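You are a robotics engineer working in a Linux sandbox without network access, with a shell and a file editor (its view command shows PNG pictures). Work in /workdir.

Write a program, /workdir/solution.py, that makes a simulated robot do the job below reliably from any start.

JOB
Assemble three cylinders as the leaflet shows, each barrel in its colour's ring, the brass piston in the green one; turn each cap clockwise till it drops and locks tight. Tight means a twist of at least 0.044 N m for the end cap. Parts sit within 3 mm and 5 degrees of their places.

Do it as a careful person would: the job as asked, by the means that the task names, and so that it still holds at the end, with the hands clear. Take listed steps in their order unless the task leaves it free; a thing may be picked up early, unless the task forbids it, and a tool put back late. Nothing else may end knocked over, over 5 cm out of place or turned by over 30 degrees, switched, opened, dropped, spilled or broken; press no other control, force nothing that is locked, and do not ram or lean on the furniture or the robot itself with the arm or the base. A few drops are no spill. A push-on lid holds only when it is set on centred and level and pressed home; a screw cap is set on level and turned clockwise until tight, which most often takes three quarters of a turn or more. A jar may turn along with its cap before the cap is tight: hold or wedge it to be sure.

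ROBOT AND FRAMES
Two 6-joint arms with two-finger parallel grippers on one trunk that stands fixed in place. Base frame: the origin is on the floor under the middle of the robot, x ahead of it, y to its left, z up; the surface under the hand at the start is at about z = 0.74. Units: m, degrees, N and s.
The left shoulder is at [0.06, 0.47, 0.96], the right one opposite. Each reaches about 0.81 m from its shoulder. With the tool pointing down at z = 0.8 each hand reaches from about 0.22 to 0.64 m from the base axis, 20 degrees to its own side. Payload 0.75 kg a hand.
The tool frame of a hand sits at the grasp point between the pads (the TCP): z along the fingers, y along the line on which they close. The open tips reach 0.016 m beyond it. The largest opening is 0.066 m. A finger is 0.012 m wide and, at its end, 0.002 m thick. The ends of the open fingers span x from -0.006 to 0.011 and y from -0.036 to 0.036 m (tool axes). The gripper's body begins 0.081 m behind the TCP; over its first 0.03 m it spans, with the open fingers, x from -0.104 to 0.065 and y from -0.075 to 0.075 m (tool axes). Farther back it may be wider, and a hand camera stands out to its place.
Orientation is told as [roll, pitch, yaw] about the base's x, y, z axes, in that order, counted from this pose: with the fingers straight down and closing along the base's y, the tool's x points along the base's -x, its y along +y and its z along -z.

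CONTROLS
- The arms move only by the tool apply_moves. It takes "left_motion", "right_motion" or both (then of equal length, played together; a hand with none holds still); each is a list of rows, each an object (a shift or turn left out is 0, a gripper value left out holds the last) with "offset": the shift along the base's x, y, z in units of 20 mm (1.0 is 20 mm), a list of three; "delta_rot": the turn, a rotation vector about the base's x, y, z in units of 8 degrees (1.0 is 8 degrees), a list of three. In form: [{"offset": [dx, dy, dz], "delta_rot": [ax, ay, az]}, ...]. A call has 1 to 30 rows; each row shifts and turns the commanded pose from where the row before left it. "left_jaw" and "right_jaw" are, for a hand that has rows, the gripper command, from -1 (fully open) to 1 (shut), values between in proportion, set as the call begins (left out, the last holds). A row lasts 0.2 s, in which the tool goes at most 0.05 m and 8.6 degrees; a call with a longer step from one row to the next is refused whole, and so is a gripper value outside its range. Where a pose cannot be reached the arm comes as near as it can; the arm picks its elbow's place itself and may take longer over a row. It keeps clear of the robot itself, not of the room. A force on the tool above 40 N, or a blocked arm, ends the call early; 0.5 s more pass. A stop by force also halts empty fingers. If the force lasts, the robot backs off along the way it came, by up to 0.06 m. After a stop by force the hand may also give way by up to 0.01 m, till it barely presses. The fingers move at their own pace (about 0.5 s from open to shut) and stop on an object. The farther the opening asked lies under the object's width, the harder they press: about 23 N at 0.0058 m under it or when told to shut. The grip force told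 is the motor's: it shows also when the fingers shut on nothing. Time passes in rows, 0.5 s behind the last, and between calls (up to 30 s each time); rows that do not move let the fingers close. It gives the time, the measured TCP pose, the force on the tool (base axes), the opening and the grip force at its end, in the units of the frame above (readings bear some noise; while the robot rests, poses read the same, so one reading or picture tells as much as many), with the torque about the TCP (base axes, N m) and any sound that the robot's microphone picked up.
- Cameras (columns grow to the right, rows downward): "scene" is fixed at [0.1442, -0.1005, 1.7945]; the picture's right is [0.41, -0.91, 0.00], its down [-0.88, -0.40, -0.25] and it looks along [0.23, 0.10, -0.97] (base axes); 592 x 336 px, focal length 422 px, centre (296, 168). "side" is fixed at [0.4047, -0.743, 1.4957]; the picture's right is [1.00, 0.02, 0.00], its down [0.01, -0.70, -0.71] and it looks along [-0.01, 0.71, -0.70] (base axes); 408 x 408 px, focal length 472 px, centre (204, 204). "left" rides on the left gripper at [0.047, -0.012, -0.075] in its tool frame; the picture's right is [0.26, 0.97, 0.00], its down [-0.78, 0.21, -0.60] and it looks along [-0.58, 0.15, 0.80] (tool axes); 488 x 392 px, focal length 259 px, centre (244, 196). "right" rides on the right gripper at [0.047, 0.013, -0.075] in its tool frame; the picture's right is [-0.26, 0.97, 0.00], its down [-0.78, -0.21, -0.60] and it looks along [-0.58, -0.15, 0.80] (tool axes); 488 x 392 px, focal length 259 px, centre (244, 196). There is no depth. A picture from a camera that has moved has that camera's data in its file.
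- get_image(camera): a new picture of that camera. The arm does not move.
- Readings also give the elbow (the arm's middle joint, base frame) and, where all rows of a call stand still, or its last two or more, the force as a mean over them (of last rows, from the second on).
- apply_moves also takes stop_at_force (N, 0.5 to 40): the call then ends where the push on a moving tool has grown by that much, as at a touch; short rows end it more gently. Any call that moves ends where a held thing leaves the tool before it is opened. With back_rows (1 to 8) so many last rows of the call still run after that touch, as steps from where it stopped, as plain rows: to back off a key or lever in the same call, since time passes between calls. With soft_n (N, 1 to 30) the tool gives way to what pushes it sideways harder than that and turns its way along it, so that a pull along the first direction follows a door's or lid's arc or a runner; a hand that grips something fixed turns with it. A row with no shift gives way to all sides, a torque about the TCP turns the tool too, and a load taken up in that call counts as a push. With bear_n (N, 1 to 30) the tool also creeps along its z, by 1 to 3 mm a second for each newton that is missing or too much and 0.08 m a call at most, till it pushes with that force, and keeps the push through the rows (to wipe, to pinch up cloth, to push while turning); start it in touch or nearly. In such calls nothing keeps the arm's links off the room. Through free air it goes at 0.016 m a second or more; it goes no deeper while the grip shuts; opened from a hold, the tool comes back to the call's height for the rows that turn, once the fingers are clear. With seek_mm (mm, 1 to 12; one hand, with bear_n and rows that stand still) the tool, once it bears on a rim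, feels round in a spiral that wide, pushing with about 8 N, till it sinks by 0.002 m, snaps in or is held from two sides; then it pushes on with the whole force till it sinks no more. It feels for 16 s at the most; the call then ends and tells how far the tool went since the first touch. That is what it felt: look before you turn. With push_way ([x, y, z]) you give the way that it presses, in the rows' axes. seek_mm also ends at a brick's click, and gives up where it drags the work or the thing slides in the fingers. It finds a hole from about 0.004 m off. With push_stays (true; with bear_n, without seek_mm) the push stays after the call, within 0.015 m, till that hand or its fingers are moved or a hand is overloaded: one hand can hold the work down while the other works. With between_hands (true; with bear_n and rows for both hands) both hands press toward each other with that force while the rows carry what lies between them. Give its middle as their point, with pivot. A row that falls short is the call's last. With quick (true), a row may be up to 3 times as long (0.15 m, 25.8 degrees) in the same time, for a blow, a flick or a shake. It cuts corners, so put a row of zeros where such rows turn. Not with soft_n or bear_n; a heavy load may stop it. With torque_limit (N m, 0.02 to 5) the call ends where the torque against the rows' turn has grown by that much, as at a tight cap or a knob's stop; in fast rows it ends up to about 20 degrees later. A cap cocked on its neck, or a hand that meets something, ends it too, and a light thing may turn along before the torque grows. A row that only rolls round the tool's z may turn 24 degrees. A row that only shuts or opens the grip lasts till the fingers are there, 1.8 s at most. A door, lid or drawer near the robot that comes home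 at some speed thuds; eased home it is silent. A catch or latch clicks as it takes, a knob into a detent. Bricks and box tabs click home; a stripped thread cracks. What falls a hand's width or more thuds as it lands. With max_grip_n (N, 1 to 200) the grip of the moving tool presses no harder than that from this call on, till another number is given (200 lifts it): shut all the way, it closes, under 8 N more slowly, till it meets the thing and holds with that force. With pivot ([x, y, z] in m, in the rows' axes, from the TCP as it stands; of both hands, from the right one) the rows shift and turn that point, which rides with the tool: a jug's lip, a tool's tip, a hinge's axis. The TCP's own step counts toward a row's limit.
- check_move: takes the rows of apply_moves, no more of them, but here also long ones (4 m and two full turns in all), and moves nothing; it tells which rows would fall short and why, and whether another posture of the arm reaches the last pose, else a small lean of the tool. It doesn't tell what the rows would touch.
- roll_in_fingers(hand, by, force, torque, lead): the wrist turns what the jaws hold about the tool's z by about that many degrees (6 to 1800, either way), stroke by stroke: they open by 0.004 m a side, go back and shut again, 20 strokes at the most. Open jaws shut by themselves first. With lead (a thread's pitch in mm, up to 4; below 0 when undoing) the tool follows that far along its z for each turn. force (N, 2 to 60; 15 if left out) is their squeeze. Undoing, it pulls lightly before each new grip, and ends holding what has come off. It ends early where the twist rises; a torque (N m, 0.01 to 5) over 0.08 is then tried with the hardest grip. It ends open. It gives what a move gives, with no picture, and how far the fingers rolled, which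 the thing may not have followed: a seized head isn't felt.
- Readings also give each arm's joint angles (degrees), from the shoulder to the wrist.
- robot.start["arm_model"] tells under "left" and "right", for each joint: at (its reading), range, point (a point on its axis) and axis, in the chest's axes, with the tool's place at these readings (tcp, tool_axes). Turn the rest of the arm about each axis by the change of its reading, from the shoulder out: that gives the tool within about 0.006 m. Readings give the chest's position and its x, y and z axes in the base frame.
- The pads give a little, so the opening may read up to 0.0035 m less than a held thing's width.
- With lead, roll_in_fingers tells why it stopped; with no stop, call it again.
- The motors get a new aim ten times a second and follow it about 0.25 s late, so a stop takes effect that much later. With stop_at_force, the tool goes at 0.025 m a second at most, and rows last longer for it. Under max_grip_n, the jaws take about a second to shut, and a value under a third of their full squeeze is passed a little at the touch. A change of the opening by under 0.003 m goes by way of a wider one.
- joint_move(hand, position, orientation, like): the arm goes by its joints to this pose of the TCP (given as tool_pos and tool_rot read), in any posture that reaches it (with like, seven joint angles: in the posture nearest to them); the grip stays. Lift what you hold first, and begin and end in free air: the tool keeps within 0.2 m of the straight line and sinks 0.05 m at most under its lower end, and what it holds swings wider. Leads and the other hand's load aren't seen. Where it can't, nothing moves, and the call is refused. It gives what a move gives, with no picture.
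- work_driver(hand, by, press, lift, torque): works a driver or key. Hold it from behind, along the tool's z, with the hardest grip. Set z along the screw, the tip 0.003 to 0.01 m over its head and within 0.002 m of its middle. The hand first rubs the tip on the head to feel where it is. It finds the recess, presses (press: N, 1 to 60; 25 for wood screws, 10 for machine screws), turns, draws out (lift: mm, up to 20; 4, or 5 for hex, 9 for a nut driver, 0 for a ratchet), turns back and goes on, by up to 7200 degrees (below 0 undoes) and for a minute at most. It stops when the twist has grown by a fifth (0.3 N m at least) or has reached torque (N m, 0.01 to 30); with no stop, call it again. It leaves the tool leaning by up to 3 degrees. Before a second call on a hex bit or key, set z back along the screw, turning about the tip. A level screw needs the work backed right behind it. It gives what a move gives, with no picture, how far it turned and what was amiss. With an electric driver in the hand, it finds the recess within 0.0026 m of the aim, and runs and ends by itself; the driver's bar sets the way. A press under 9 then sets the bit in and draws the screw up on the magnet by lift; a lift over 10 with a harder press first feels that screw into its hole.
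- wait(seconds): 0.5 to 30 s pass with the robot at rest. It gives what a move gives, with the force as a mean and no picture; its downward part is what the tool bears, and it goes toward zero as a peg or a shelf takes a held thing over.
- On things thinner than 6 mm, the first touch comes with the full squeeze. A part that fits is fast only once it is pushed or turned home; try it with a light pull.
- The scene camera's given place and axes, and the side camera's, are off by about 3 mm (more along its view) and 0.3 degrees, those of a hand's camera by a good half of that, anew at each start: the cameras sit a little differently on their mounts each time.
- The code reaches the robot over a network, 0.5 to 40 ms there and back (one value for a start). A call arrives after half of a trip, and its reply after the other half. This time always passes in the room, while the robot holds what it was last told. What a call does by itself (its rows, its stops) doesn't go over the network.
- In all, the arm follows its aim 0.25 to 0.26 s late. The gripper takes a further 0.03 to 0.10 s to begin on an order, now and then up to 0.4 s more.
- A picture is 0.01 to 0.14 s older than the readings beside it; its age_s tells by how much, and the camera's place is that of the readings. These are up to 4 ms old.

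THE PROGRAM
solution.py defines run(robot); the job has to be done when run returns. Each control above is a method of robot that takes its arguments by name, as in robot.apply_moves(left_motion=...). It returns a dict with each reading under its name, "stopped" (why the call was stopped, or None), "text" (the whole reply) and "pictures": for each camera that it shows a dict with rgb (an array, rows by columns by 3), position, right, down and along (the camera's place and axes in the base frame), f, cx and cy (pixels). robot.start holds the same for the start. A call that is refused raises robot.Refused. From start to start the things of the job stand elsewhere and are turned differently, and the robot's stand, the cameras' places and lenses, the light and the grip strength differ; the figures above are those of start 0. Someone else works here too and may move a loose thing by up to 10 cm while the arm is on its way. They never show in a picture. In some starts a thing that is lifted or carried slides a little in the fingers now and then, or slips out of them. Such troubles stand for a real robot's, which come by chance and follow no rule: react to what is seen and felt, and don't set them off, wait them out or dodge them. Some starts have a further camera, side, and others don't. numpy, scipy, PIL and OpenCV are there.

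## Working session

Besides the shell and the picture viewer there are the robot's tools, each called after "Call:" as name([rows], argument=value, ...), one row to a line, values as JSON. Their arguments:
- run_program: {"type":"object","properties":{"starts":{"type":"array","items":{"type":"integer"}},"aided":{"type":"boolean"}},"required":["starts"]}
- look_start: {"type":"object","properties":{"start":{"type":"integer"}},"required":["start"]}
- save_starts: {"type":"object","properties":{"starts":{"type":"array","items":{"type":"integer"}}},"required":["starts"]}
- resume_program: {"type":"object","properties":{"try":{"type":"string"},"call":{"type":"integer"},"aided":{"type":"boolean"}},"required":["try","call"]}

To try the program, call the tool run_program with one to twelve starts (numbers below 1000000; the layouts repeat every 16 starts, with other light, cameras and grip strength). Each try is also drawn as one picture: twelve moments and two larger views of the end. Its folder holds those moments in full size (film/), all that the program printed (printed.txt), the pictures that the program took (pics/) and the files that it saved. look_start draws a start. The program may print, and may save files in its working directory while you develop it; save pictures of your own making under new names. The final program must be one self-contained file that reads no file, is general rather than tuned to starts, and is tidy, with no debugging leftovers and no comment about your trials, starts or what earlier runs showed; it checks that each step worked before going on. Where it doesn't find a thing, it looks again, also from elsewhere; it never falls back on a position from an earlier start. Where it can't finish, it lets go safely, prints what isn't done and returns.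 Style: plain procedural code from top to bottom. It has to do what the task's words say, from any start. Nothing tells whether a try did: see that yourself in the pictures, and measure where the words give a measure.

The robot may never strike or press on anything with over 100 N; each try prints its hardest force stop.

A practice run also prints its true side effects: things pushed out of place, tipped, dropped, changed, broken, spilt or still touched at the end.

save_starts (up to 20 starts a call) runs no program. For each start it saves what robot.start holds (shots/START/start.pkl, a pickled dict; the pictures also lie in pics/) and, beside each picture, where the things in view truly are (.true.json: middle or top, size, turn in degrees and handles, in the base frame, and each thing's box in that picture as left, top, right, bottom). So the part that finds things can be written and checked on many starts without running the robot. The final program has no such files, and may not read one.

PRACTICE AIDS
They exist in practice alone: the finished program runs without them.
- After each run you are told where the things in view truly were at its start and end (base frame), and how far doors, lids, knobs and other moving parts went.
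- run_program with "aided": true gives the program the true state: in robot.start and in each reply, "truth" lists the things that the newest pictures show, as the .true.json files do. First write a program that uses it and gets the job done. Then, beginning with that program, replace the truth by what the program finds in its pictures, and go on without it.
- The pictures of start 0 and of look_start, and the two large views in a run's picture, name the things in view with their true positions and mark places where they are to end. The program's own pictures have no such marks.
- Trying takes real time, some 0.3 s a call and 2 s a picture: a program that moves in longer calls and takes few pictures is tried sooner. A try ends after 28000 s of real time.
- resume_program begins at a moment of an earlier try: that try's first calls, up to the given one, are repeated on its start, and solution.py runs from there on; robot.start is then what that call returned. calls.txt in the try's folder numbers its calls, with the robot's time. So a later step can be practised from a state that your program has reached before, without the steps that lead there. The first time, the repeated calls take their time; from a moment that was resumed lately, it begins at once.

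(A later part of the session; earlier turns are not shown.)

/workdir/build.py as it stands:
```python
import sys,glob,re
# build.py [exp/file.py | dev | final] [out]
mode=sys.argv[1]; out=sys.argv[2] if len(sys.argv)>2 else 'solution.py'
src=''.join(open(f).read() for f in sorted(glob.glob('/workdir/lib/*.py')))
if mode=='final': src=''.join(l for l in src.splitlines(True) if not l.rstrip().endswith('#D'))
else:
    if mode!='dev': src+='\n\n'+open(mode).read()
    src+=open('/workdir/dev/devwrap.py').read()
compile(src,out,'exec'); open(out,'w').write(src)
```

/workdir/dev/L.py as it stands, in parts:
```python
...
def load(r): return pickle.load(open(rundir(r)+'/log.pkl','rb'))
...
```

View /workdir/dev/ins.png

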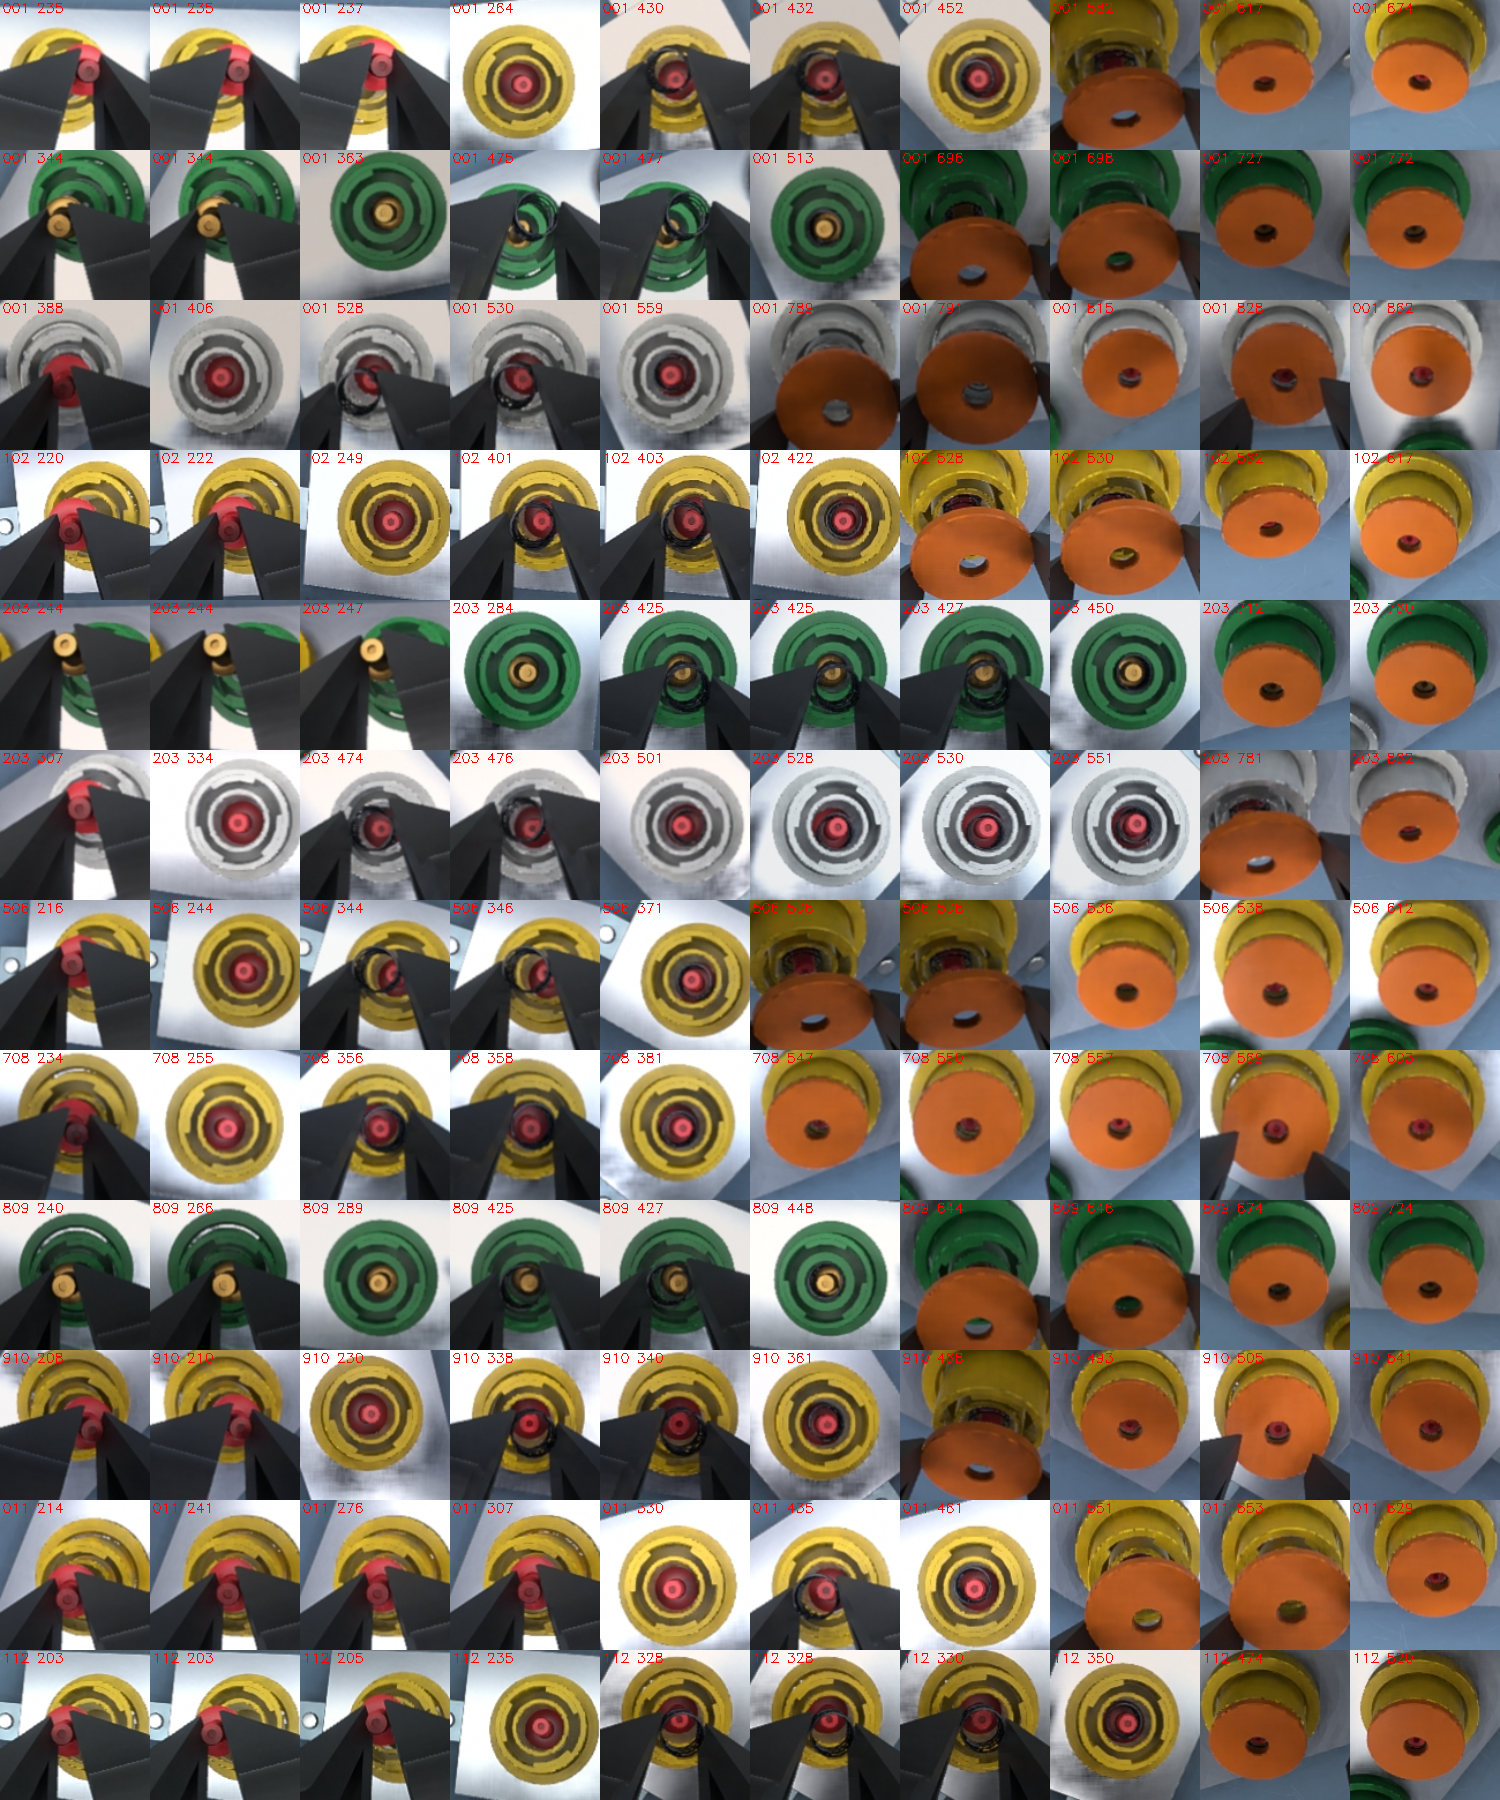

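```bash
cd /workdir && wc -l solution.py && grep -nE "^import|^from" solution.py; echo ---; grep -nEi "open\(|pickle|imwrite|imread|truth|\.save|np\.load|start ?[0-9]|trial|debug|TODO|earlier run" solution.py; echo ---; grep -n "print(" solution.py; echo ---; wc -c runs/070_*/printed.txt; ls runs/070_start700506; ls runs | tail -30; echo; tail -n 120 solution.py
```

```text
1860 solution.py
5:import itertools
7:import cv2
8:import numpy as np
9:from scipy.spatial.transform import Rotation
---
---
1844:            print("Hindered in withdrawing:", trouble)
1857:        print("Stopped:", trouble)
1860:        print(f"Not done: the {kind} for the {ring} ring")
---
0 runs/070_start700001/printed.txt
0 runs/070_start700102/printed.txt
0 runs/070_start700203/printed.txt
0 runs/070_start700304/printed.txt
0 runs/070_start700405/printed.txt
0 runs/070_start700506/printed.txt
0 runs/070_start700607/printed.txt
0 runs/070_start700708/printed.txt
0 runs/070_start700809/printed.txt
0 runs/070_start700910/printed.txt
0 runs/070_start701011/printed.txt
0 runs/070_start701112/printed.txt
0 total
calls.txt
film
film.png
pics
printed.txt
solution.py
067_start500014
067_start500015
068_start611233
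068_start622342
068_start633455
068_start644564
068_start655677
068_start766782
068_start777891
068_start888906
068_start919019
068_start930121
069_start446
069_start455
069_start462
069_start471
069_start478
069_start766782
070_start700001
070_start700102
070_start700203
070_start700304
070_start700405
070_start700506
070_start700607
070_start700708
070_start700809
070_start700910
070_start701011
070_start701112

    aside = -way - 1.2 * MM * ahead
    top = carry(ring_pose(world["jig"], part["ring"]), height) + aside
    boxes = obstacles(world, but=top)
    costs = np.array([[[strain(arm, tip_pose(top, yaw, tilt, PAD_CORNERS), FULL_OPENING, boxes)
                        + 3 * abs(tilt - BEST_TILTS["spring"]) + 20 * (abs(tilt) < 15 * DEG)
                        for yaw in YAWS] for tilt in TILTS] for arm in world["arms"]])
    arm, tilt, yaw = cheapest(world, costs + 20 * np.sin(YAWS - bearing(way)) ** 2)
    travel(world, arm, raised(tip_pose(top, yaw, tilt, PAD_CORNERS), 0.015), FULL_OPENING)
    top = carry(axis_seen(world, look(world, arm), part["ring"])[0], height) + aside
    goal = tip_pose(top, yaw, tilt, PAD_CORNERS)
    tips = carry(invert(goal), top)
    glide(arm, raised(goal, 6 * MM), pace=3 * MM, **jaw_order(arm, SLIDE_OPENING))
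    settle(arm, raised(goal, 6 * MM), across=0.6 * MM, point=tips)
    lower(arm, tips, top, 2.5 * MM)
    for _ in range(8):
        miss = (top + way + 0.7 * MM * ahead - carry(true_pose(arm), tips)) * (1, 1, 0)
        if miss @ ahead < 0.4 * MM:
            break
        turns = joint_step(arm, np.r_[0.5 * miss, 0, 0, 0], tips, np.array([0, 1, 0, 1, 1, 1]))
        turns[1] = max(turns[1], 0.001 * DEG)  # The shoulder keeps bearing down.
        trim(arm, turns)
    glide(arm, raised(true_pose(arm), 0.02), pace=4 * MM)


def finish_part(world, part):
    """Looks at a fitted part, and helps it on if it has not dropped; a cap that has is turned until it is tight."""
    state, way = inspect(world, part)
    is_cap, twist = part["kind"] == "cap", part.pop("twist", 0.0)
    if state == "missing":
        lose(world, part)
    elif state == "off centre":
        part["slides"] += 1
        slide_spring(world, part, way)
    elif is_cap and state != "home" and part["nudges"] >= (3 if state == "caught" else 1):
        # Its lugs rest on the barrel's ledges, so it is set on anew, a little farther clockwise.
        pose = mouth_pose(world, "cap", part["ring"]) @ frame((0, 0, -MM), rot_z(37 * DEG))
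        fit_part(world, {"kind": "cap", "pose": pose, "lugs known": True}, part["ring"])
    elif state != "home":
        part["nudges"] += 1
        nudge(world, part, way)
    elif is_cap and twist < TIGHT:
        part["twist"] = turn_cap(world, part)
    else:
        part["done"] = True


# ---------------------------------------------------------------- the job

STEPS = ([(ring + " barrel", ring) for ring in RINGS]
         + [("brass piston" if ring == "green" else "red piston", ring) for ring in RINGS]
         + [(kind, ring) for kind in ("spring", "cap") for ring in RINGS])
ATTEMPTS, MISHAPS = 30, 10


def is_done(world, kind, ring):
    part = fitted_part(world, ring, sort_of(kind))
    return part is not None and part["done"]


def steps_left(world):
    return [step for step in STEPS if not is_done(world, *step)]


def free_hands(world):
    """Sets down what a hand still holds, and lifts both hands clear of the work."""
    for arm in world["arms"]:
        if is_holding(arm):
            set_down(world, arm, [arm])
        elif not arm["parked"]:
            if arm["held"] is not None:
                world["lost at"] = foot(arm)
            let_go(arm)


def do_step(world, kind, ring):
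    world["relays"], mishaps, trouble = 0, 0, None
    for _ in range(ATTEMPTS):
        try:
            if trouble:
                free_hands(world)
            trouble, part = None, fitted_part(world, ring, sort_of(kind))
            if part is None:
                fit_part(world, choose_part(world, kind, ring), ring)
            else:
                finish_part(world, part)
        except (RuntimeError, world["robot"].Refused) as error:
            trouble, mishaps = error, mishaps + 1
            if mishaps == MISHAPS:
                raise
        if is_done(world, kind, ring):
            return
    raise RuntimeError(f"the {kind} for the {ring} ring does not go home")


def withdraw(world):
    """Leaves both hands empty and clear of the work."""
    for _ in range(3):
        try:
            free_hands(world)
            for arm in world["arms"]:
                park(world, arm)
            return
        except (RuntimeError, world["robot"].Refused) as trouble:
            print("Hindered in withdrawing:", trouble)


def run(robot):
    world = {"robot": robot, "arms": [new_arm(robot, hand) for hand in SIDES], "jig": None, "leaflet": None,
             "mat": np.zeros(FIELD.shape[:2]), "stand": [], "loose": [], "fitted": [], "misses": [],
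             "vain searches": 0}
    try:
        survey(world)
        world["lost at"] = world["jig"][:3, 3]
        for kind, ring in STEPS:
            do_step(world, kind, ring)
    except (RuntimeError, robot.Refused) as trouble:
        print("Stopped:", trouble)
    withdraw(world)
    for kind, ring in steps_left(world):
        print(f"Not done: the {kind} for the {ring} ring")
```

View /workdir/runs/070_start700506/film.png

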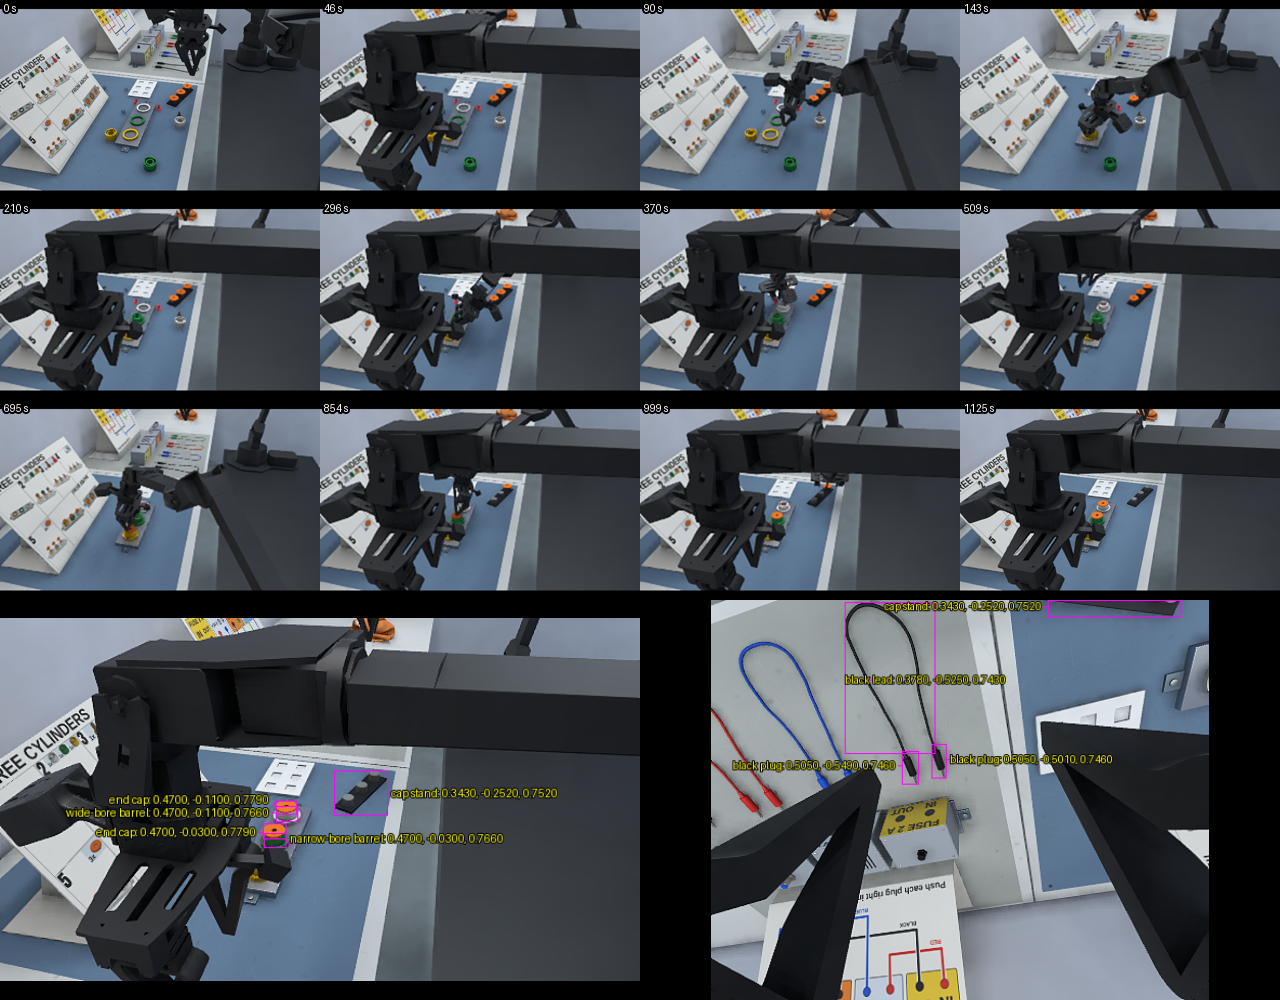

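```bash
cd /workdir && cmp solution.py runs/070_start700506/solution.py && echo same; grep -n "TIGHT" solution.py; grep -n "def turn_cap" -A 62 solution.py; for d in runs/070_*; do echo -n "$d "; tail -n 1 $d/calls.txt; done
```

```text
same
1604:FLUSH, TIGHT = 1.9 * MM, 0.06
1781:    elif is_cap and twist < TIGHT:
1633:def turn_cap(world, cap):
1634-    """Turns a cap clockwise under the fingertips, whose push also holds its barrel; gives the last stroke's twist."""
1635-    top = carry(cap["pose"], (0, 0, SIZES["cap"][1]))
1636-    arm, tilt, yaw = plan_stroke(world, top)
1637-    above = [raised(tip_pose(top, yaw - turn, tilt), 0.02) for turn in STROKE]
1638-    travel(world, arm, above[0], PRESS_OPENING)
1639-    idle = stroke(arm, above, 0)
1640-    for _ in range(2):
1641-        drive(arm, [joints_for(arm, pose) for pose in above[::-1]])
1642-        view = look(world, arm)
1643-        pose = locate(view, "cap", cap["pose"], 3 * MM, (2, 2, 2, 0.5, 0.5, 0.01))[0]
1644-        poses = [tip_pose(carry(pose, (0, 0, SIZES["cap"][1])), yaw - turn, tilt) for turn in STROKE]
1645-        glide(arm, raised(poses[0], 5 * MM), pace=5 * MM)
1646-        settle(arm, raised(poses[0], 5 * MM))
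1647-        glide(arm, poses[0], pace=2 * MM)
1648-        drive(arm, [arm["aim"]] * 5, push=np.linspace(2, PRESS, 5))
1649-        twist = stroke(arm, poses, PRESS) - idle
1650-        drive(arm, [arm["aim"]] * 4, rest=0, push=np.linspace(PRESS, 0, 4))
1651-        glide(arm, raised(poses[-1], 0.02), pace=4 * MM)
1652-    return min(np.median(twist), np.median(twist[-4:]))
1653-
1654-
1655-def outer_fit(view, part, axis):
1656-    """How a barrel or a cap sits, and the level way in which it would have to slide."""
1657-    kind, seat = part["kind"], raised(axis, SEATS[sort_of(part["kind"])] * MM)
1658-    pose, score = max((locate(view, kind, raised(seat, height * MM), reach * MM, (2, 2, 2, 5, 5, 0.01))
1659-                       for height, reach in ((0, 5), (4, 5), (4, 18))), key=lambda fit: fit[1])
1660-    shift, turn = step_between(seat, pose).reshape(2, 3)
1661-    flush = shift[2] + 0.7 * SIZES[kind][0] * length(turn) < FLUSH and length(shift) < 4 * MM
1662-    if score < (0.57 if flush else 0.45) or not looks_right(view, kind, pose):
1663-        return "missing", None
1664-    if flush:
1665-        return "home", None
1666-    return "caught" if length(turn) > 2 * DEG else "perched", np.cross(turn, (0, 0, 0.02)) - shift * (1, 1, 0)
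1667-
1668-
1669-def spring_offset(view, axis, play):
1670-    """The level shift from a bore's middle at which the dark ring of its spring shows."""
1671-    shifts = level_shifts(play, 0.2 * MM)
1672-    shifts = shifts[length(shifts) <= play]
1673-    coils = carry(axis, np.vstack([circle(6.9, z, count=48)[:, :3] for z in (16, 19, 22)]))
1674-    redness = np.log(sample(view["image"], project(view, coils + shifts[:, None])) + 8) @ (2, 0, -1)
1675-    return shifts[redness.mean(1).argmin()]
1676-
1677-
1678-def inner_fit(world, view, part, axis):
1679-    """The same for a piston or a spring: it must show inside the bore, and must not cover the bore's rim.
1680-
1681-    A spring shows as a ring that is darker and bluer than the bore was with the piston alone.
1682-    """
1683-    def around(image, radius):
1684-        return sample(image, project(view, carry(axis, circle(radius, 23, count=60)[:, :3])))
1685-
1686-    bore = SHAPES[part["ring"] + " barrel"]["tubes"][1, 2] / MM
1687-    rim = around(view["image"], bore + 1)
1688-    bare = np.median(rim, 0)
1689-    covered = (length(rim - bare) > 0.3 * length(bare)) & (around(view["clear"], bore + 1) > 0.99)
1690-    colours = np.array([around(view["image"], radius) for radius in np.arange(4.5, bore, 0.5)])
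1691-    part["shade"] = np.percentile((6 * colours[..., :2].max(2) - 5 * colours[..., 2]).min(0), 15) / (bare.max() + 1)
1692-    if part["kind"] == "spring":
1693-        there = part["shade"] < 0.58 * fitted_part(world, part["ring"], "piston")["shade"]
1694-    else:
1695-        there = around(colour_map(view, part["kind"].split()[0]), 2.6).mean() > 0.3
runs/070_start700001 813 1135.3 s apply_moves
runs/070_start700102 753 1022.7 s apply_moves
runs/070_start700203 814 1084.3 s apply_moves
runs/070_start700304 708 1047.1 s apply_moves
runs/070_start700405 716 968.7 s apply_moves
runs/070_start700506 864 1125.3 s apply_moves
runs/070_start700607 708 954.3 s apply_moves
runs/070_start700708 749 1012.3 s apply_moves
runs/070_start700809 781 1013.5 s apply_moves
runs/070_start700910 700 975.1 s apply_moves
runs/070_start701011 781 1000.3 s apply_moves
runs/070_start701112 681 907.1 s apply_moves
```

```bash
cd /workdir && cmp solution.py solution_070.py && echo backup ok; grep -n "truth" -r lib build.py dev/*.py | head -20; cat > dev/probe_end.py <<'EOF'
def run(robot):
    seen = {}
    replies = [robot.start]
    for camera in ("scene", "side", "left", "right"):
        try:
            replies.append(robot.get_image(camera=camera))
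        except robot.Refused:
            pass
    for reply in replies:
        truth = reply.get("truth") or []
        if isinstance(truth, dict):
            truth = [t for v in truth.values() if isinstance(v, list) for t in v]
        for thing in truth:
            text = str({k: v for k, v in thing.items() if k not in ("box", "size", "handles")})
            if any(w in text for w in ("spring", "piston", "barrel", "end cap")):
                seen[text] = 1
    print("\n".join(sorted(seen)))
EOF
cp dev/probe_end.py solution.py
```

```text
backup ok
dev/L.py:47:def truth_parts(D,call):
dev/L.py:50:    for t in D['log'][call-1][2].get('truth',[]):
dev/L.py:54:def all_truth(D,name):
dev/L.py:55:    return [t for l in D['log'] if not isinstance(l[2],str) for t in l[2].get('truth',[]) if t['name']==name]
dev/base0.py:31:def layout(truth):
dev/base0.py:32:    c=[t['centre'][:2] for t in truth if t['name']=='cap stand'][0]
dev/devwrap.py:59:        _TRUTH["last"] = s.start.get("truth")
dev/devwrap.py:76:            if r.get("truth"): _TRUTH["last"] = r["truth"]
dev/layouts.py:12:            for t in l[2].get('truth',[]): add(k,t)
dev/t102.py:9:            g=lambda c,nm:min([t for t in LG[c][2]['truth'] if nm in t['name']],key=lambda t:length(np.array(t['centre'])-n['place']))
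dev/t103.py:10:                g=lambda c,nm:min([t for t in LG[c][2]['truth'] if nm in t['name']],key=lambda t:length(np.array(t['centre'])-n['place']))
dev/t104.py:10:            g=lambda c,nm:min([t for t in LG[c][2]['truth'] if nm in t['name']],key=lambda t:length(np.array(t['centre'])-n['place']))
dev/t105.py:10:            if not LG[i][2].get('truth'): continue
dev/t105.py:11:            g=lambda c,nm:np.array(min([t for t in LG[c][2]['truth'] if nm in t['name']],key=lambda t:length(np.array(t['centre'])-n['place']))['centre'])*1000
dev/t11.py:10:        for k,p,t in truth_parts(D,v['call']):
dev/t12.py:7:    t=all_truth(D,'leaflet')[0]; o=[]; J2=J if J is not None else find_jig(V[1])
dev/t13.py:6:    J=find_jig(V[0]); J=J if J is not None else find_jig(V[1]); t=all_truth(D,'leaflet')[0]
dev/t13.py:8:    T={tuple(np.round(p,3)):(k,p) for v in V for k,p,_ in truth_parts(D,v['call'])}; best={c:0 for c in T}
dev/t24.py:7:        (_,A),(k,P)=n['fits']; tr=D['log'][n['view']['call']-1][2]['truth']
dev/t26.py:29:            v=noteview(r,n); p,o,a=lug2(v,n['fits'][0][1]); t=min(truth_parts(D,n['call']),key=lambda t:length(t[1]-p[:3,3]))[2]
```

Call:
resume_program(try="070_start700506", call=864, aided=true)

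```text
start 700506: the program ran to its end; ended at 1126 s after 4 calls; force stops 0; side effects: none; picture: runs/071_start700506/film.png
truly, at the start (base frame, m): wide-bore barrel middle [0.537, 0.061, 0.752], turned 130.0 degrees; large piston middle [0.415, -0.14, 0.751], turned 113.0 degrees; coil spring middle [0.589, -0.24, 0.748], turned 28.0 degrees; narrow-bore barrel middle [0.372, 0.158, 0.752], turned -29.0 degrees; small piston middle [0.327, -0.111, 0.751], turned -144.0 degrees; coil spring middle [0.691, -0.235, 0.748], turned 41.0 degrees; wide-bore barrel middle [0.316, -0.06, 0.752], turned -8.0 degrees; large piston middle [0.517, -0.162, 0.751], turned -164.0 degrees; coil spring middle [0.545, -0.082, 0.748], turned 59.0 degrees; end cap middle [0.364, -0.197, 0.764], turned -110.0 degrees; end cap middle [0.344, -0.251, 0.764], turned -75.0 degrees; end cap middle [0.324, -0.306, 0.764], turned -40.0 degrees; cap stand middle [0.344, -0.251, 0.752], turned -110.0 degrees; small parts tray middle [0.52, -0.275, 0.744], turned -90.0 degrees
truly, at the end (base frame, m): wide-bore barrel middle [0.47, 0.05, 0.766], turned 2.0 degrees; narrow-bore barrel middle [0.47, -0.03, 0.766], turned 52.0 degrees; wide-bore barrel middle [0.47, -0.11, 0.766], turned 126.0 degrees; end cap middle [0.47, -0.03, 0.779], turned -84.0 degrees; end cap middle [0.47, 0.05, 0.779], turned 0.0 degrees; end cap middle [0.47, -0.11, 0.779], turned 128.0 degrees; red tape gun middle [0.459, 0.469, 0.769], turned 10.0 degrees; black lead middle [0.378, -0.525, 0.743]; black plug middle [0.505, -0.501, 0.746], turned -90.0 degrees; black plug middle [0.505, -0.549, 0.746], turned -90.0 degrees; cap stand middle [0.343, -0.252, 0.752], turned -110.0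 degrees; small parts tray middle [0.52, -0.275, 0.744], turned -90.0 degrees; blue lead middle [0.379, -0.675, 0.743]; blue plug middle [0.505, -0.651, 0.746], turned -90.0 degrees; brown carton right bottom flap middle [0.363, 0.7, 0.744], turned to -0.0 degrees (shut 90.0, open 0.0); brown carton right wall middle [0.445, 0.7, 0.744], turned to 2.0 degrees (shut 90.0, open 0.0)
truly, parts that move: brown carton right bottom flap turns from 90 (shut) to 0 (open) degrees: -0 at the start, -0 to -0 on the way, -0 at the end; brown carton right wall turns from 90 (shut) to 0 (open) degrees: 2 at the start, 2 to 2 on the way, 2 at the end
{'name': 'coil spring', 'centre': [0.47, -0.03, 0.769], 'yaw': -83.0, 'tilt': 0, 'foot_top_z': [0.761, 0.777]}
{'name': 'coil spring', 'centre': [0.47, 0.051, 0.769], 'yaw': -46.0, 'tilt': 0, 'foot_top_z': [0.761, 0.777]}
{'name': 'coil spring', 'centre': [0.471, -0.107, 0.769], 'yaw': -55.0, 'tilt': 0, 'foot_top_z': [0.761, 0.777]}
{'name': 'end cap', 'centre': [0.47, -0.03, 0.779], 'yaw': -84.0, 'tilt': 0, 'foot_top_z': [0.775, 0.783]}
{'name': 'end cap', 'centre': [0.47, -0.11, 0.779], 'yaw': 128.0, 'tilt': 0, 'foot_top_z': [0.775, 0.783]}
{'name': 'end cap', 'centre': [0.47, 0.05, 0.779], 'yaw': 0.0, 'tilt': 0, 'foot_top_z': [0.775, 0.783]}
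{'name': 'large piston', 'centre': [0.47, -0.109, 0.767], 'yaw': 61.0, 'tilt': 0, 'foot_top_z': [0.756, 0.778]}
{'name': 'large piston', 'centre': [0.47, 0.05, 0.767], 'yaw': 5.0, 'tilt': 0, 'foot_top_z': [0.756, 0.778]}
{'name': 'narrow-bore barrel', 'centre': [0.47, -0.03, 0.766], 'yaw': 52.0, 'tilt': 0, 'foot_top_z': [0.754, 0.779]}
{'name': 'small piston', 'centre': [0.47, -0.03, 0.767], 'yaw': -11.0, 'tilt': 0, 'foot_top_z': [0.756, 0.778]}
{'name': 'wide-bore barrel', 'centre': [0.47, -0.11, 0.766], 'yaw': 126.0, 'tilt': 0, 'foot_top_z': [0.754, 0.779]}
{'name': 'wide-bore barrel', 'centre': [0.47, 0.05, 0.766], 'yaw': 2.0, 'tilt': 0, 'foot_top_z': [0.754, 0.779]}
```

```bash
cd /workdir && cp solution_070.py solution.py; cat dev/s; echo ----; cat dev/devwrap.py; echo ----; ls -t dev | head -30; grep -ln "box" dev/*.py
```

```text
#!/bin/bash
cd /workdir/dev; python3 sm.py $1 | sed -E 's/\| [0-9]+ [BPS][ygw] [lr] (u )?\+ (u )?//g; s/the [a-z ]* is not where it was/gone/g; s/the fingers have missed the [a-z ]*/missed/g; s/<DROP[^>]*> //g; s/<o[01]\.[0-9]> ?//g; s/_start/_/'
----


# ================================================================ development only
import pickle as _pk, time as _time, traceback as _tb
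np.set_printoptions(precision=2, suppress=True, linewidth=200)
_LOG = []
_NOTES = []
_TRUTH = {}
_OUT = []


def dbg(*a):
    _OUT.append(f"[{len(_LOG)}] " + " ".join(f"{x:.2f}" if isinstance(x, (float, np.floating)) else str(x) for x in a))


def note(tag, **k):
    _NOTES.append(dict(k, tag=tag, call=len(_LOG)))


def slim(view):
    return {k: view[k] for k in ("camera", "tool", "q", "f", "middle", "call", "opening") if k in view}


_NAMES = {"yellow barrel": "wide-bore barrel", "white barrel": "wide-bore barrel", "green barrel": "narrow-bore barrel", "red piston": "large piston",
          "brass piston": "small piston", "spring": "coil spring", "cap": "end cap"}


def _near(pose, kind):
    c = [t for t in _TRUTH["last"] or [] if t["name"] == _NAMES[kind]]
    return min(c, key=lambda t: length(np.array(t["centre"]) - pose[:3, 3])) if c else None


def tru(pose, kind):
    t = _near(pose, kind)
    return "" if t is None else "T<%s %d,%d,%d y%d t%d>" % (kind.split()[-1], *np.round(np.array(t["centre"]) * 1000), t["yaw"], t["tilt"])


def phase_error(pose, kind, offset):
    t = _near(pose, kind)
    return None if t is None else (bearing(pose[:, 0]) / DEG - t["yaw"] - offset + 60) % 120 - 60


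def show_parts(world):
    dbg("PARTS", " | ".join("%s %d,%d %.2f" % (p["kind"], *(p["pose"][:2, 3] * 1000), p["score"]) for p in sorted(world["loose"], key=lambda p: p["kind"])))


class _Proxy:
    def __init__(s, r):
        s._r = r; s.start = r.start; s.Refused = r.Refused
        s._old = []
        if "REPLAY" in globals():
            import glob, os
            d = "/workdir/runs/" + REPLAY[0]; D = _pk.load(open(d + "/log.pkl", "rb")); s.start = D["start"]; s._old = D["log"][:REPLAY[1]]
            F = sorted((f for f in glob.glob(d + "/pics/*.png") if "/000_" not in f), key=lambda f: int(os.path.basename(f).split("_")[0]))
            for l in D["log"][::-1]:
                if l[0] == "get_image" and not isinstance(l[2], str):
                    for p in l[2]["pictures"].values():
                        if "file" not in p: p["file"] = F.pop()
        _TRUTH["last"] = s.start.get("truth")

    def __getattr__(s, n):
        f = getattr(s._r, n)

        def g(**k):
            try:
                if len(_LOG) < len(s._old):
                    m, _, r = s._old[len(_LOG)]; assert m == n, ("replay differs", len(_LOG), m, n)
                    if isinstance(r, str): raise s.Refused(r)
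                    for p in r["pictures"].values(): p["rgb"] = cv2.imread(p["file"])[:, :, ::-1].copy()
                else: r = f(**k)
            except s._r.Refused as e:
                _LOG.append((n, k, str(e))); dbg("REFUSED", n, e); raise
            c = dict(r)
            c["pictures"] = {a: {x: y for x, y in p.items() if x != "rgb"} for a, p in (r.get("pictures") or {}).items()}
            _LOG.append((n, k, c))
            if r.get("truth"): _TRUTH["last"] = r["truth"]
            if r.get("stopped"): dbg("STOPPED", r["stopped"])
            if r.get("sound"): dbg("SOUND", r["sound"])
            return r
        return g


_run = run


def run(robot):
    t = _time.time()
    try:
        robot = _Proxy(robot); _run(robot)
    except Exception:
        dbg(_tb.format_exc()); print(_tb.format_exc()[-600:])
    finally:
        _pk.dump(dict(start=robot.start, log=_LOG, notes=_NOTES), open("log.pkl", "wb"))
        open("dbg.txt", "w").write("\n".join(_OUT) + "\n")
        print("calls", len(_LOG), "real", round(_time.time() - t), "cpu", round(_time.process_time()))
----
probe_end.py
ins.png
seq.py
fuzz2.py
fuzz.out
fuzz.py
t101.py
t105.py
t104.py
t103.py
t102.py
t100.py
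spr.pkl
t99.py
t98.py
t97.py
t93.py
t96.py
t95.py
t94.py
t92.py
t91.py
t90.py
t89.py
t87.pkl
t87.py
t88.py
t86.py
t85.txt
t85.py
dev/probe_end.py
dev/t83.py
```

```bash
cd /workdir/dev && grep -l "spr.pkl" *.py; for f in t99.py t100.py t98.py; do echo "== $f"; cat $f; done; python3 - <<'EOF'
import pickle,glob
D=pickle.load(open('/workdir/runs/069_start446/log.pkl','rb'))
for l in D['log'][::-1]:
    if not isinstance(l[2],str) and any('spring' in t['name'] for t in l[2].get('truth',[])):
        for t in l[2]['truth']:
            if any(w in t['name'] for w in('spring','barrel','piston')): print(t)
        print(l[0],l[1] if l[0]=='get_image' else '', l[2]['pictures'].keys())
        break
EOF
```

```text
t68.py
== t99.py
from L import *
import L,time
from multiprocessing import Pool
L.dbg=lambda *a:None
def one(d):
    cv2.setNumThreads(1)
    r=d.split('/')[-2]; D=load(r)
    M=[n for n in D['notes'] if n['tag']=='mat']
    if not M: return []
    jig=M[0]['jig']; out=[]
    for h in SIDES:
        N=[n for n in D['notes'] if n['tag']=='survey' and D['log'][n['view']['call']-1][1]['camera']==h]
        if len(N)<6: continue
        for mode,sel in (('all',N),('probes',N[3:])):
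            arm=dict(hand=h,errors=np.zeros(15),sightings=[],mount=invert(N[0]['view']['tool'])@N[0]['view']['camera'])
            world=dict(jig=jig,fitted=[]); worst=0; t=time.process_time(); got=''
            for n in sel:
                v=noteview(r,n); v.update(arm=arm,held=None); ref=n['view']['tool']
                s=sight_jig(world,v); got+='-' if s is None else '+'
                if s is not None: worst=max(worst,length((ref@invert(v['tool'])@s-jig)[:3,3])/MM)
            e=max(length((true_pose(arm,n['view']['q'])-n['view']['tool'])[:3,3])/MM for n in N[3:])
            out.append((r,h,mode,got,round(worst,1),round(e,1),round(time.process_time()-t,1)))
    return out
if __name__=='__main__':
    R=sum(Pool(os.cpu_count()).map(one,sorted(sum([glob.glob('/workdir/runs/%s*/log.pkl'%a) for a in sys.argv[1:]],[]))),[])
    import collections
    for m in ('all','probes'): print(m,collections.Counter(x[3] for x in R if x[2]==m),np.max([x[6] for x in R if x[2]==m]))
    for x in R:
        if x[4]>7 or x[5]>3 or x[3].count('+')<3: print(x)
== t100.py
from L import *
r,h,a,b=sys.argv[1],sys.argv[2],int(sys.argv[3]),int(sys.argv[4]); D=load(r); T=[t for t in trace(D,h) if a<=t['i']<=b]
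P0=forward(h,T[0]['q']); O=outward({'hand':h},P0[:3,3]); print(T[0]['q']/DEG)
for t in T:
    print(t['i'],len(t['path']),'dq',(t['q']-T[0]['q'])[:5]/DEG,'urge',(t['c']-balanced(t['q']))[:5]/DEG,'rtz',np.round((forward(h,t['q'])-P0)[:3,3]@O/MM,1),'Fz',t['r'][h+'_force'][2])
== t98.py
import glob,re,collections,numpy as np
C=collections.Counter(); F=[]
for d in sorted(glob.glob('/workdir/runs/0[3-6]*/dbg.txt')):
    t=open(d).read()
    if 'PARTS' not in t: continue
    t=t.split('PARTS')[0]
    for h in ('left','right'):
        S=[(int(c),float(s)) for c,s in re.findall(r'\[(\d+)\]\s+jig %s ([\d.]+)'%h,t)]
        if not S: continue
        ok={c for c,s in S if s>=.68}; C[len(ok)]+=1; F.append(S[0][1])
        if len(ok)<4 or S[0][1]<.7: print(d.split('/')[-2],h,S)
print(sorted(C.items())); print(np.percentile(F,[0,1,5,25,50]))
{'name': 'wide-bore barrel', 'centre': [0.42, 0.1, 0.766], 'size': [0.04, 0.04, 0.025], 'yaw': -99.0, 'tilt': 0, 'foot_top_z': [0.754, 0.779]}
{'name': 'large piston', 'centre': [0.419, 0.101, 0.767], 'size': [0.02, 0.02, 0.022], 'yaw': 18.0, 'tilt': 0, 'foot_top_z': [0.756, 0.778]}
{'name': 'coil spring', 'centre': [0.42, 0.02, 0.769], 'size': [0.015, 0.015, 0.016], 'yaw': 147.0, 'tilt': 0, 'foot_top_z': [0.761, 0.777]}
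{'name': 'narrow-bore barrel', 'centre': [0.42, 0.02, 0.766], 'size': [0.04, 0.04, 0.025], 'yaw': -179.0, 'tilt': 0, 'foot_top_z': [0.754, 0.779]}
{'name': 'small piston', 'centre': [0.419, 0.02, 0.767], 'size': [0.016, 0.016, 0.022], 'yaw': 117.0, 'tilt': 0, 'foot_top_z': [0.756, 0.778]}
{'name': 'wide-bore barrel', 'centre': [0.419, -0.06, 0.766], 'size': [0.04, 0.04, 0.025], 'yaw': -121.0, 'tilt': 0, 'foot_top_z': [0.754, 0.779]}
{'name': 'large piston', 'centre': [0.419, -0.059, 0.767], 'size': [0.02, 0.02, 0.022], 'yaw': -40.0, 'tilt': 0, 'foot_top_z': [0.756, 0.778]}
{'name': 'coil spring', 'centre': [0.419, -0.059, 0.769], 'size': [0.015, 0.015, 0.016], 'yaw': -100.0, 'tilt': 0, 'foot_top_z': [0.761, 0.777]}
apply_moves  dict_keys([])
```

```bash
cd /workdir/dev && for f in t68.py t83.py t105.py; do echo "== $f"; cat $f; done; grep -l "spring" t[6-9]*.py; sed -n 1695,1762p ../solution.py
```

```text
== t68.py
from L import *
from collections import Counter
# wide-bore springs: offset before release, after release, at the end
R=[]
for d in sorted(sum([glob.glob('/workdir/runs/%s*'%a) for a in sys.argv[1:]],[])):
    r=d.split('/')[-1]; D=load(r); M=[n for n in D['notes'] if n['tag']=='mat']
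    if not M: continue
    jig=M[0]['jig'][:2,3]
    c=np.array([round((jig[0]-.02)/.05)*.05+.02,round((jig[1]-.02)/.05)*.05+.02])
    for dy in (.08,-.08):
        S=[];B=None
        for i,l in enumerate(D['log']):
            for t in ([] if isinstance(l[2],str) else l[2].get('truth',[])):
                o=(np.array(t['centre'])-(*(c+(0,dy)),.769))*1000
                if 'barrel' in t['name'] and length(o[:2])<8: B=o
                if 'spring' in t['name'] and length(o[:2])<8 and o[2]<30: S.append((i,o,t['tilt'],B,l))
        k=[j for j,s in enumerate(S) if s[1][2]<.5]
        if not k or k[0]==0: continue
        j=max(j for j in range(k[0]) if S[j][1][2]>6 and not any('jaw' in x for x in S[j][4][1]))
        h='left' if 'left_motion' in S[j][4][1] else 'right'
        A=Rotation.from_euler('xyz',S[j][4][2][h+'_tool_rot'],degrees=True).as_matrix()@rot_y(np.pi); y=A[:2,1]/length(A[:2,1]); T=np.array([[-y[1],y[0]],y])
        R.append(dict(r=r,dy=dy,pre=S[j][1],tilt=S[j][2],post=S[k[0]][1],end=S[-1][1],bend=S[-1][3],bpost=S[k[0]][3],T=T,call=S[j][0]))
pickle.dump(R,open('spr.pkl','wb'))
for key in ('pre','post','end','bpost','bend'):
    print(key,len(R),sorted(Counter(round(float(length(x[key][:2])),1) for x in R).items()),'tool mean',np.mean([x['T']@x[key][:2] for x in R],0),'sd',np.std([x['T']@x[key][:2] for x in R],0))
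P={k:np.array([x[k][:2] for x in R]) for k in ('pre','post','end')}
print('corr pre/post',np.corrcoef(P['pre'].ravel(),P['post'].ravel())[0,1],'|post| |end|',np.corrcoef(length(P['post']),length(P['end']))[0,1])
print('height',sorted(Counter(round(x['pre'][2]) for x in R).items()),'tilt',sorted(Counter(x['tilt'] for x in R).items()))
for lo,hi in ((0,2),(3,4),(5,6),(7,30)): print(lo,hi,np.mean([length(x['post'][:2]) for x in R if lo<=x['tilt']<=hi]),np.mean([length(x['post'][:2]-x['pre'][:2]) for x in R if lo<=x['tilt']<=hi]))
== t83.py
from L import *
arm=dict(hand='right',errors=np.zeros(15),shunned=[]); boxes=np.array([ROBOT_STAND])
print('dir of hand back from outward:',np.arange(0,181,30))
for r in (.3,.38,.45,.52,.6,.68,.74):
    P=np.r_[SHOULDER['right'][:2]+r*np.array([.75,.66]),TABLE+.004]; b=np.arctan2(.66,.75); o=''
    for d in np.arange(0,181,30)*DEG:
        c=[]
        for t in (-34,-27,36,42):
            y=min((b+d,b+d+np.pi),key=lambda y:hand_pose(P,y,t*DEG)[:3,2]@rot_z(b+d)[:,0])
            c.append(strain(arm,press_pose(P,y,t*DEG,PAD_CORNERS),.02,boxes))
        o+=' | %2d %2d %2d %2d'%tuple(c)
    print('%.2f'%r,o)
print(hand_pose(P,0,30*DEG)[:3,2])
== t105.py
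from L import *
import collections
C=collections.defaultdict(list)
for d in sorted(sum([glob.glob('/workdir/runs/%s*/log.pkl'%a) for a in sys.argv[1:]],[])):
    r=d.split('/')[-2]; D=load(r); LG=D['log']
    for n in D['notes']:
        if n['tag']=='held': H=n
        if n['tag']=='lower' and n['kind']=='cap' and n['place'][2]>.77 and len(n['trail'])>3:
            i=n['call']-1; j=i-len(n['trail']); h='left' if 'left_motion' in LG[i][1] else 'right'; O=outward({'hand':h},n['place'])
            if not LG[i][2].get('truth'): continue
            g=lambda c,nm:np.array(min([t for t in LG[c][2]['truth'] if nm in t['name']],key=lambda t:length(np.array(t['centre'])-n['place']))['centre'])*1000
            E=[g(c,'end cap')-g(c,'barrel')-(0,0,17)-O@n['trail'][c-j-1][:3] for c in range(j+1,i+1) if g(c,'end cap')[2]>783.5]
            if len(E)<3 or length(np.mean(E,0))>5: continue
            T=H['view']['tool']; Y=rot_z(bearing(T[:3,0])); tilt=np.arcsin(-T[2,0])/DEG
            C[h,int(round(tilt/10)*10)].append(np.mean(E,0)@Y)
for k in sorted(C): print(k,len(C[k]),np.mean(C[k],0),np.std(C[k],0))
t61.py
t65.py
t67.py
t68.py
t69.py
t70.py
t71.py
t73.py
t74.py
t76.py
t77.py
t78.py
t79.py
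t80.py
t81.py
t82.py
t9.py
t91.py
t92.py
t93.py
t94.py
        there = around(colour_map(view, part["kind"].split()[0]), 2.6).mean() > 0.3
    if covered.mean() > 0.06:
        return "caught", -axis[:3, :3] @ circle(3, 0, count=60)[covered, :3].mean(0)
    if there and part["kind"] == "spring":
        offset = spring_offset(view, axis, (bore - 7.4) * MM)
        if length(offset) > CENTRED and part["slides"] < 4:
            return "off centre", -offset
    return "home" if there else "missing", None


def inspect(world, part):
    """Looks how a fitted part sits; also notes how its barrel is turned."""
    sort = sort_of(part["kind"])
    place = carry(ring_pose(world["jig"], part["ring"]), (0, 0, 23 * MM))
    view = look_at(world, world["arms"], place, 0.03, best_tilt=0 if sort == "cap" else -27 * DEG)
    if view is None:
        raise RuntimeError(f"the {part['ring']} ring is out of sight")
    axis = axis_seen(world, view, part["ring"])[0]
    state, way = outer_fit(view, part, axis) if sort in ("barrel", "cap") else inner_fit(world, view, part, axis)
    if sort != "cap":
        fitted_part(world, part["ring"], "barrel")["pose"][:3, :3] = rot_z(bearing(turned_to_gap(view, axis)[:, 0]))
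    return state, way


def nudge(world, part, way):
    """Slides a part that has not dropped the given way, by closing the fingers gently round its barrel's axis."""
    place = ring_pose(world["jig"], part["ring"])[:3, 3]
    shift = min(0.7 * MM, 5 * MM - length(way)) * rot_z(bearing(way))[:, 0]
    shift[2] = (NUDGE_HEIGHTS[sort_of(part["kind"])] - GRIPS["cap"][0]) * MM
    costs = grip_costs(world, "cap", frame(place + shift * (0, 0, 1))) + 20 * np.cos(YAWS - bearing(way)) ** 2
    arm, tilt, yaw = cheapest(world, costs)
    travel(world, arm, raised(grip_pose("cap", frame(place + shift), yaw, tilt), 0.02), 58 * MM)
    place = axis_seen(world, look(world, arm), part["ring"])[0][:3, 3]
    goal = grip_pose("cap", frame(place + shift), yaw, tilt)
    glide(arm, goal, pace=3 * MM)
    if settle(arm, goal, across=0.6 * MM, upward=0.8 * MM) or settle(arm, goal, across=1.2 * MM, upward=1.2 * MM):
        set_jaws(arm, 0, LIGHT_GRIP, rows=8)
    let_go(arm)


def slide_spring(world, part, way):
    """Slides a spring this way, to the middle of its bore, under the corners of both pads.

    They stand a little behind the spring's middle, so that it does not tip.
    """
    height, ahead = (0, 0, SEATS["spring"] * MM + SIZES["spring"][1]), way / length(way)
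    aside = -way - 1.2 * MM * ahead
    top = carry(ring_pose(world["jig"], part["ring"]), height) + aside
    boxes = obstacles(world, but=top)
    costs = np.array([[[strain(arm, tip_pose(top, yaw, tilt, PAD_CORNERS), FULL_OPENING, boxes)
                        + 3 * abs(tilt - BEST_TILTS["spring"]) + 20 * (abs(tilt) < 15 * DEG)
                        for yaw in YAWS] for tilt in TILTS] for arm in world["arms"]])
    arm, tilt, yaw = cheapest(world, costs + 20 * np.sin(YAWS - bearing(way)) ** 2)
    travel(world, arm, raised(tip_pose(top, yaw, tilt, PAD_CORNERS), 0.015), FULL_OPENING)
    top = carry(axis_seen(world, look(world, arm), part["ring"])[0], height) + aside
    goal = tip_pose(top, yaw, tilt, PAD_CORNERS)
    tips = carry(invert(goal), top)
    glide(arm, raised(goal, 6 * MM), pace=3 * MM, **jaw_order(arm, SLIDE_OPENING))
    settle(arm, raised(goal, 6 * MM), across=0.6 * MM, point=tips)
    lower(arm, tips, top, 2.5 * MM)
    for _ in range(8):
        miss = (top + way + 0.7 * MM * ahead - carry(true_pose(arm), tips)) * (1, 1, 0)
        if miss @ ahead < 0.4 * MM:
            break
        turns = joint_step(arm, np.r_[0.5 * miss, 0, 0, 0], tips, np.array([0, 1, 0, 1, 1, 1]))
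        turns[1] = max(turns[1], 0.001 * DEG)  # The shoulder keeps bearing down.
        trim(arm, turns)
    glide(arm, raised(true_pose(arm), 0.02), pace=4 * MM)
```

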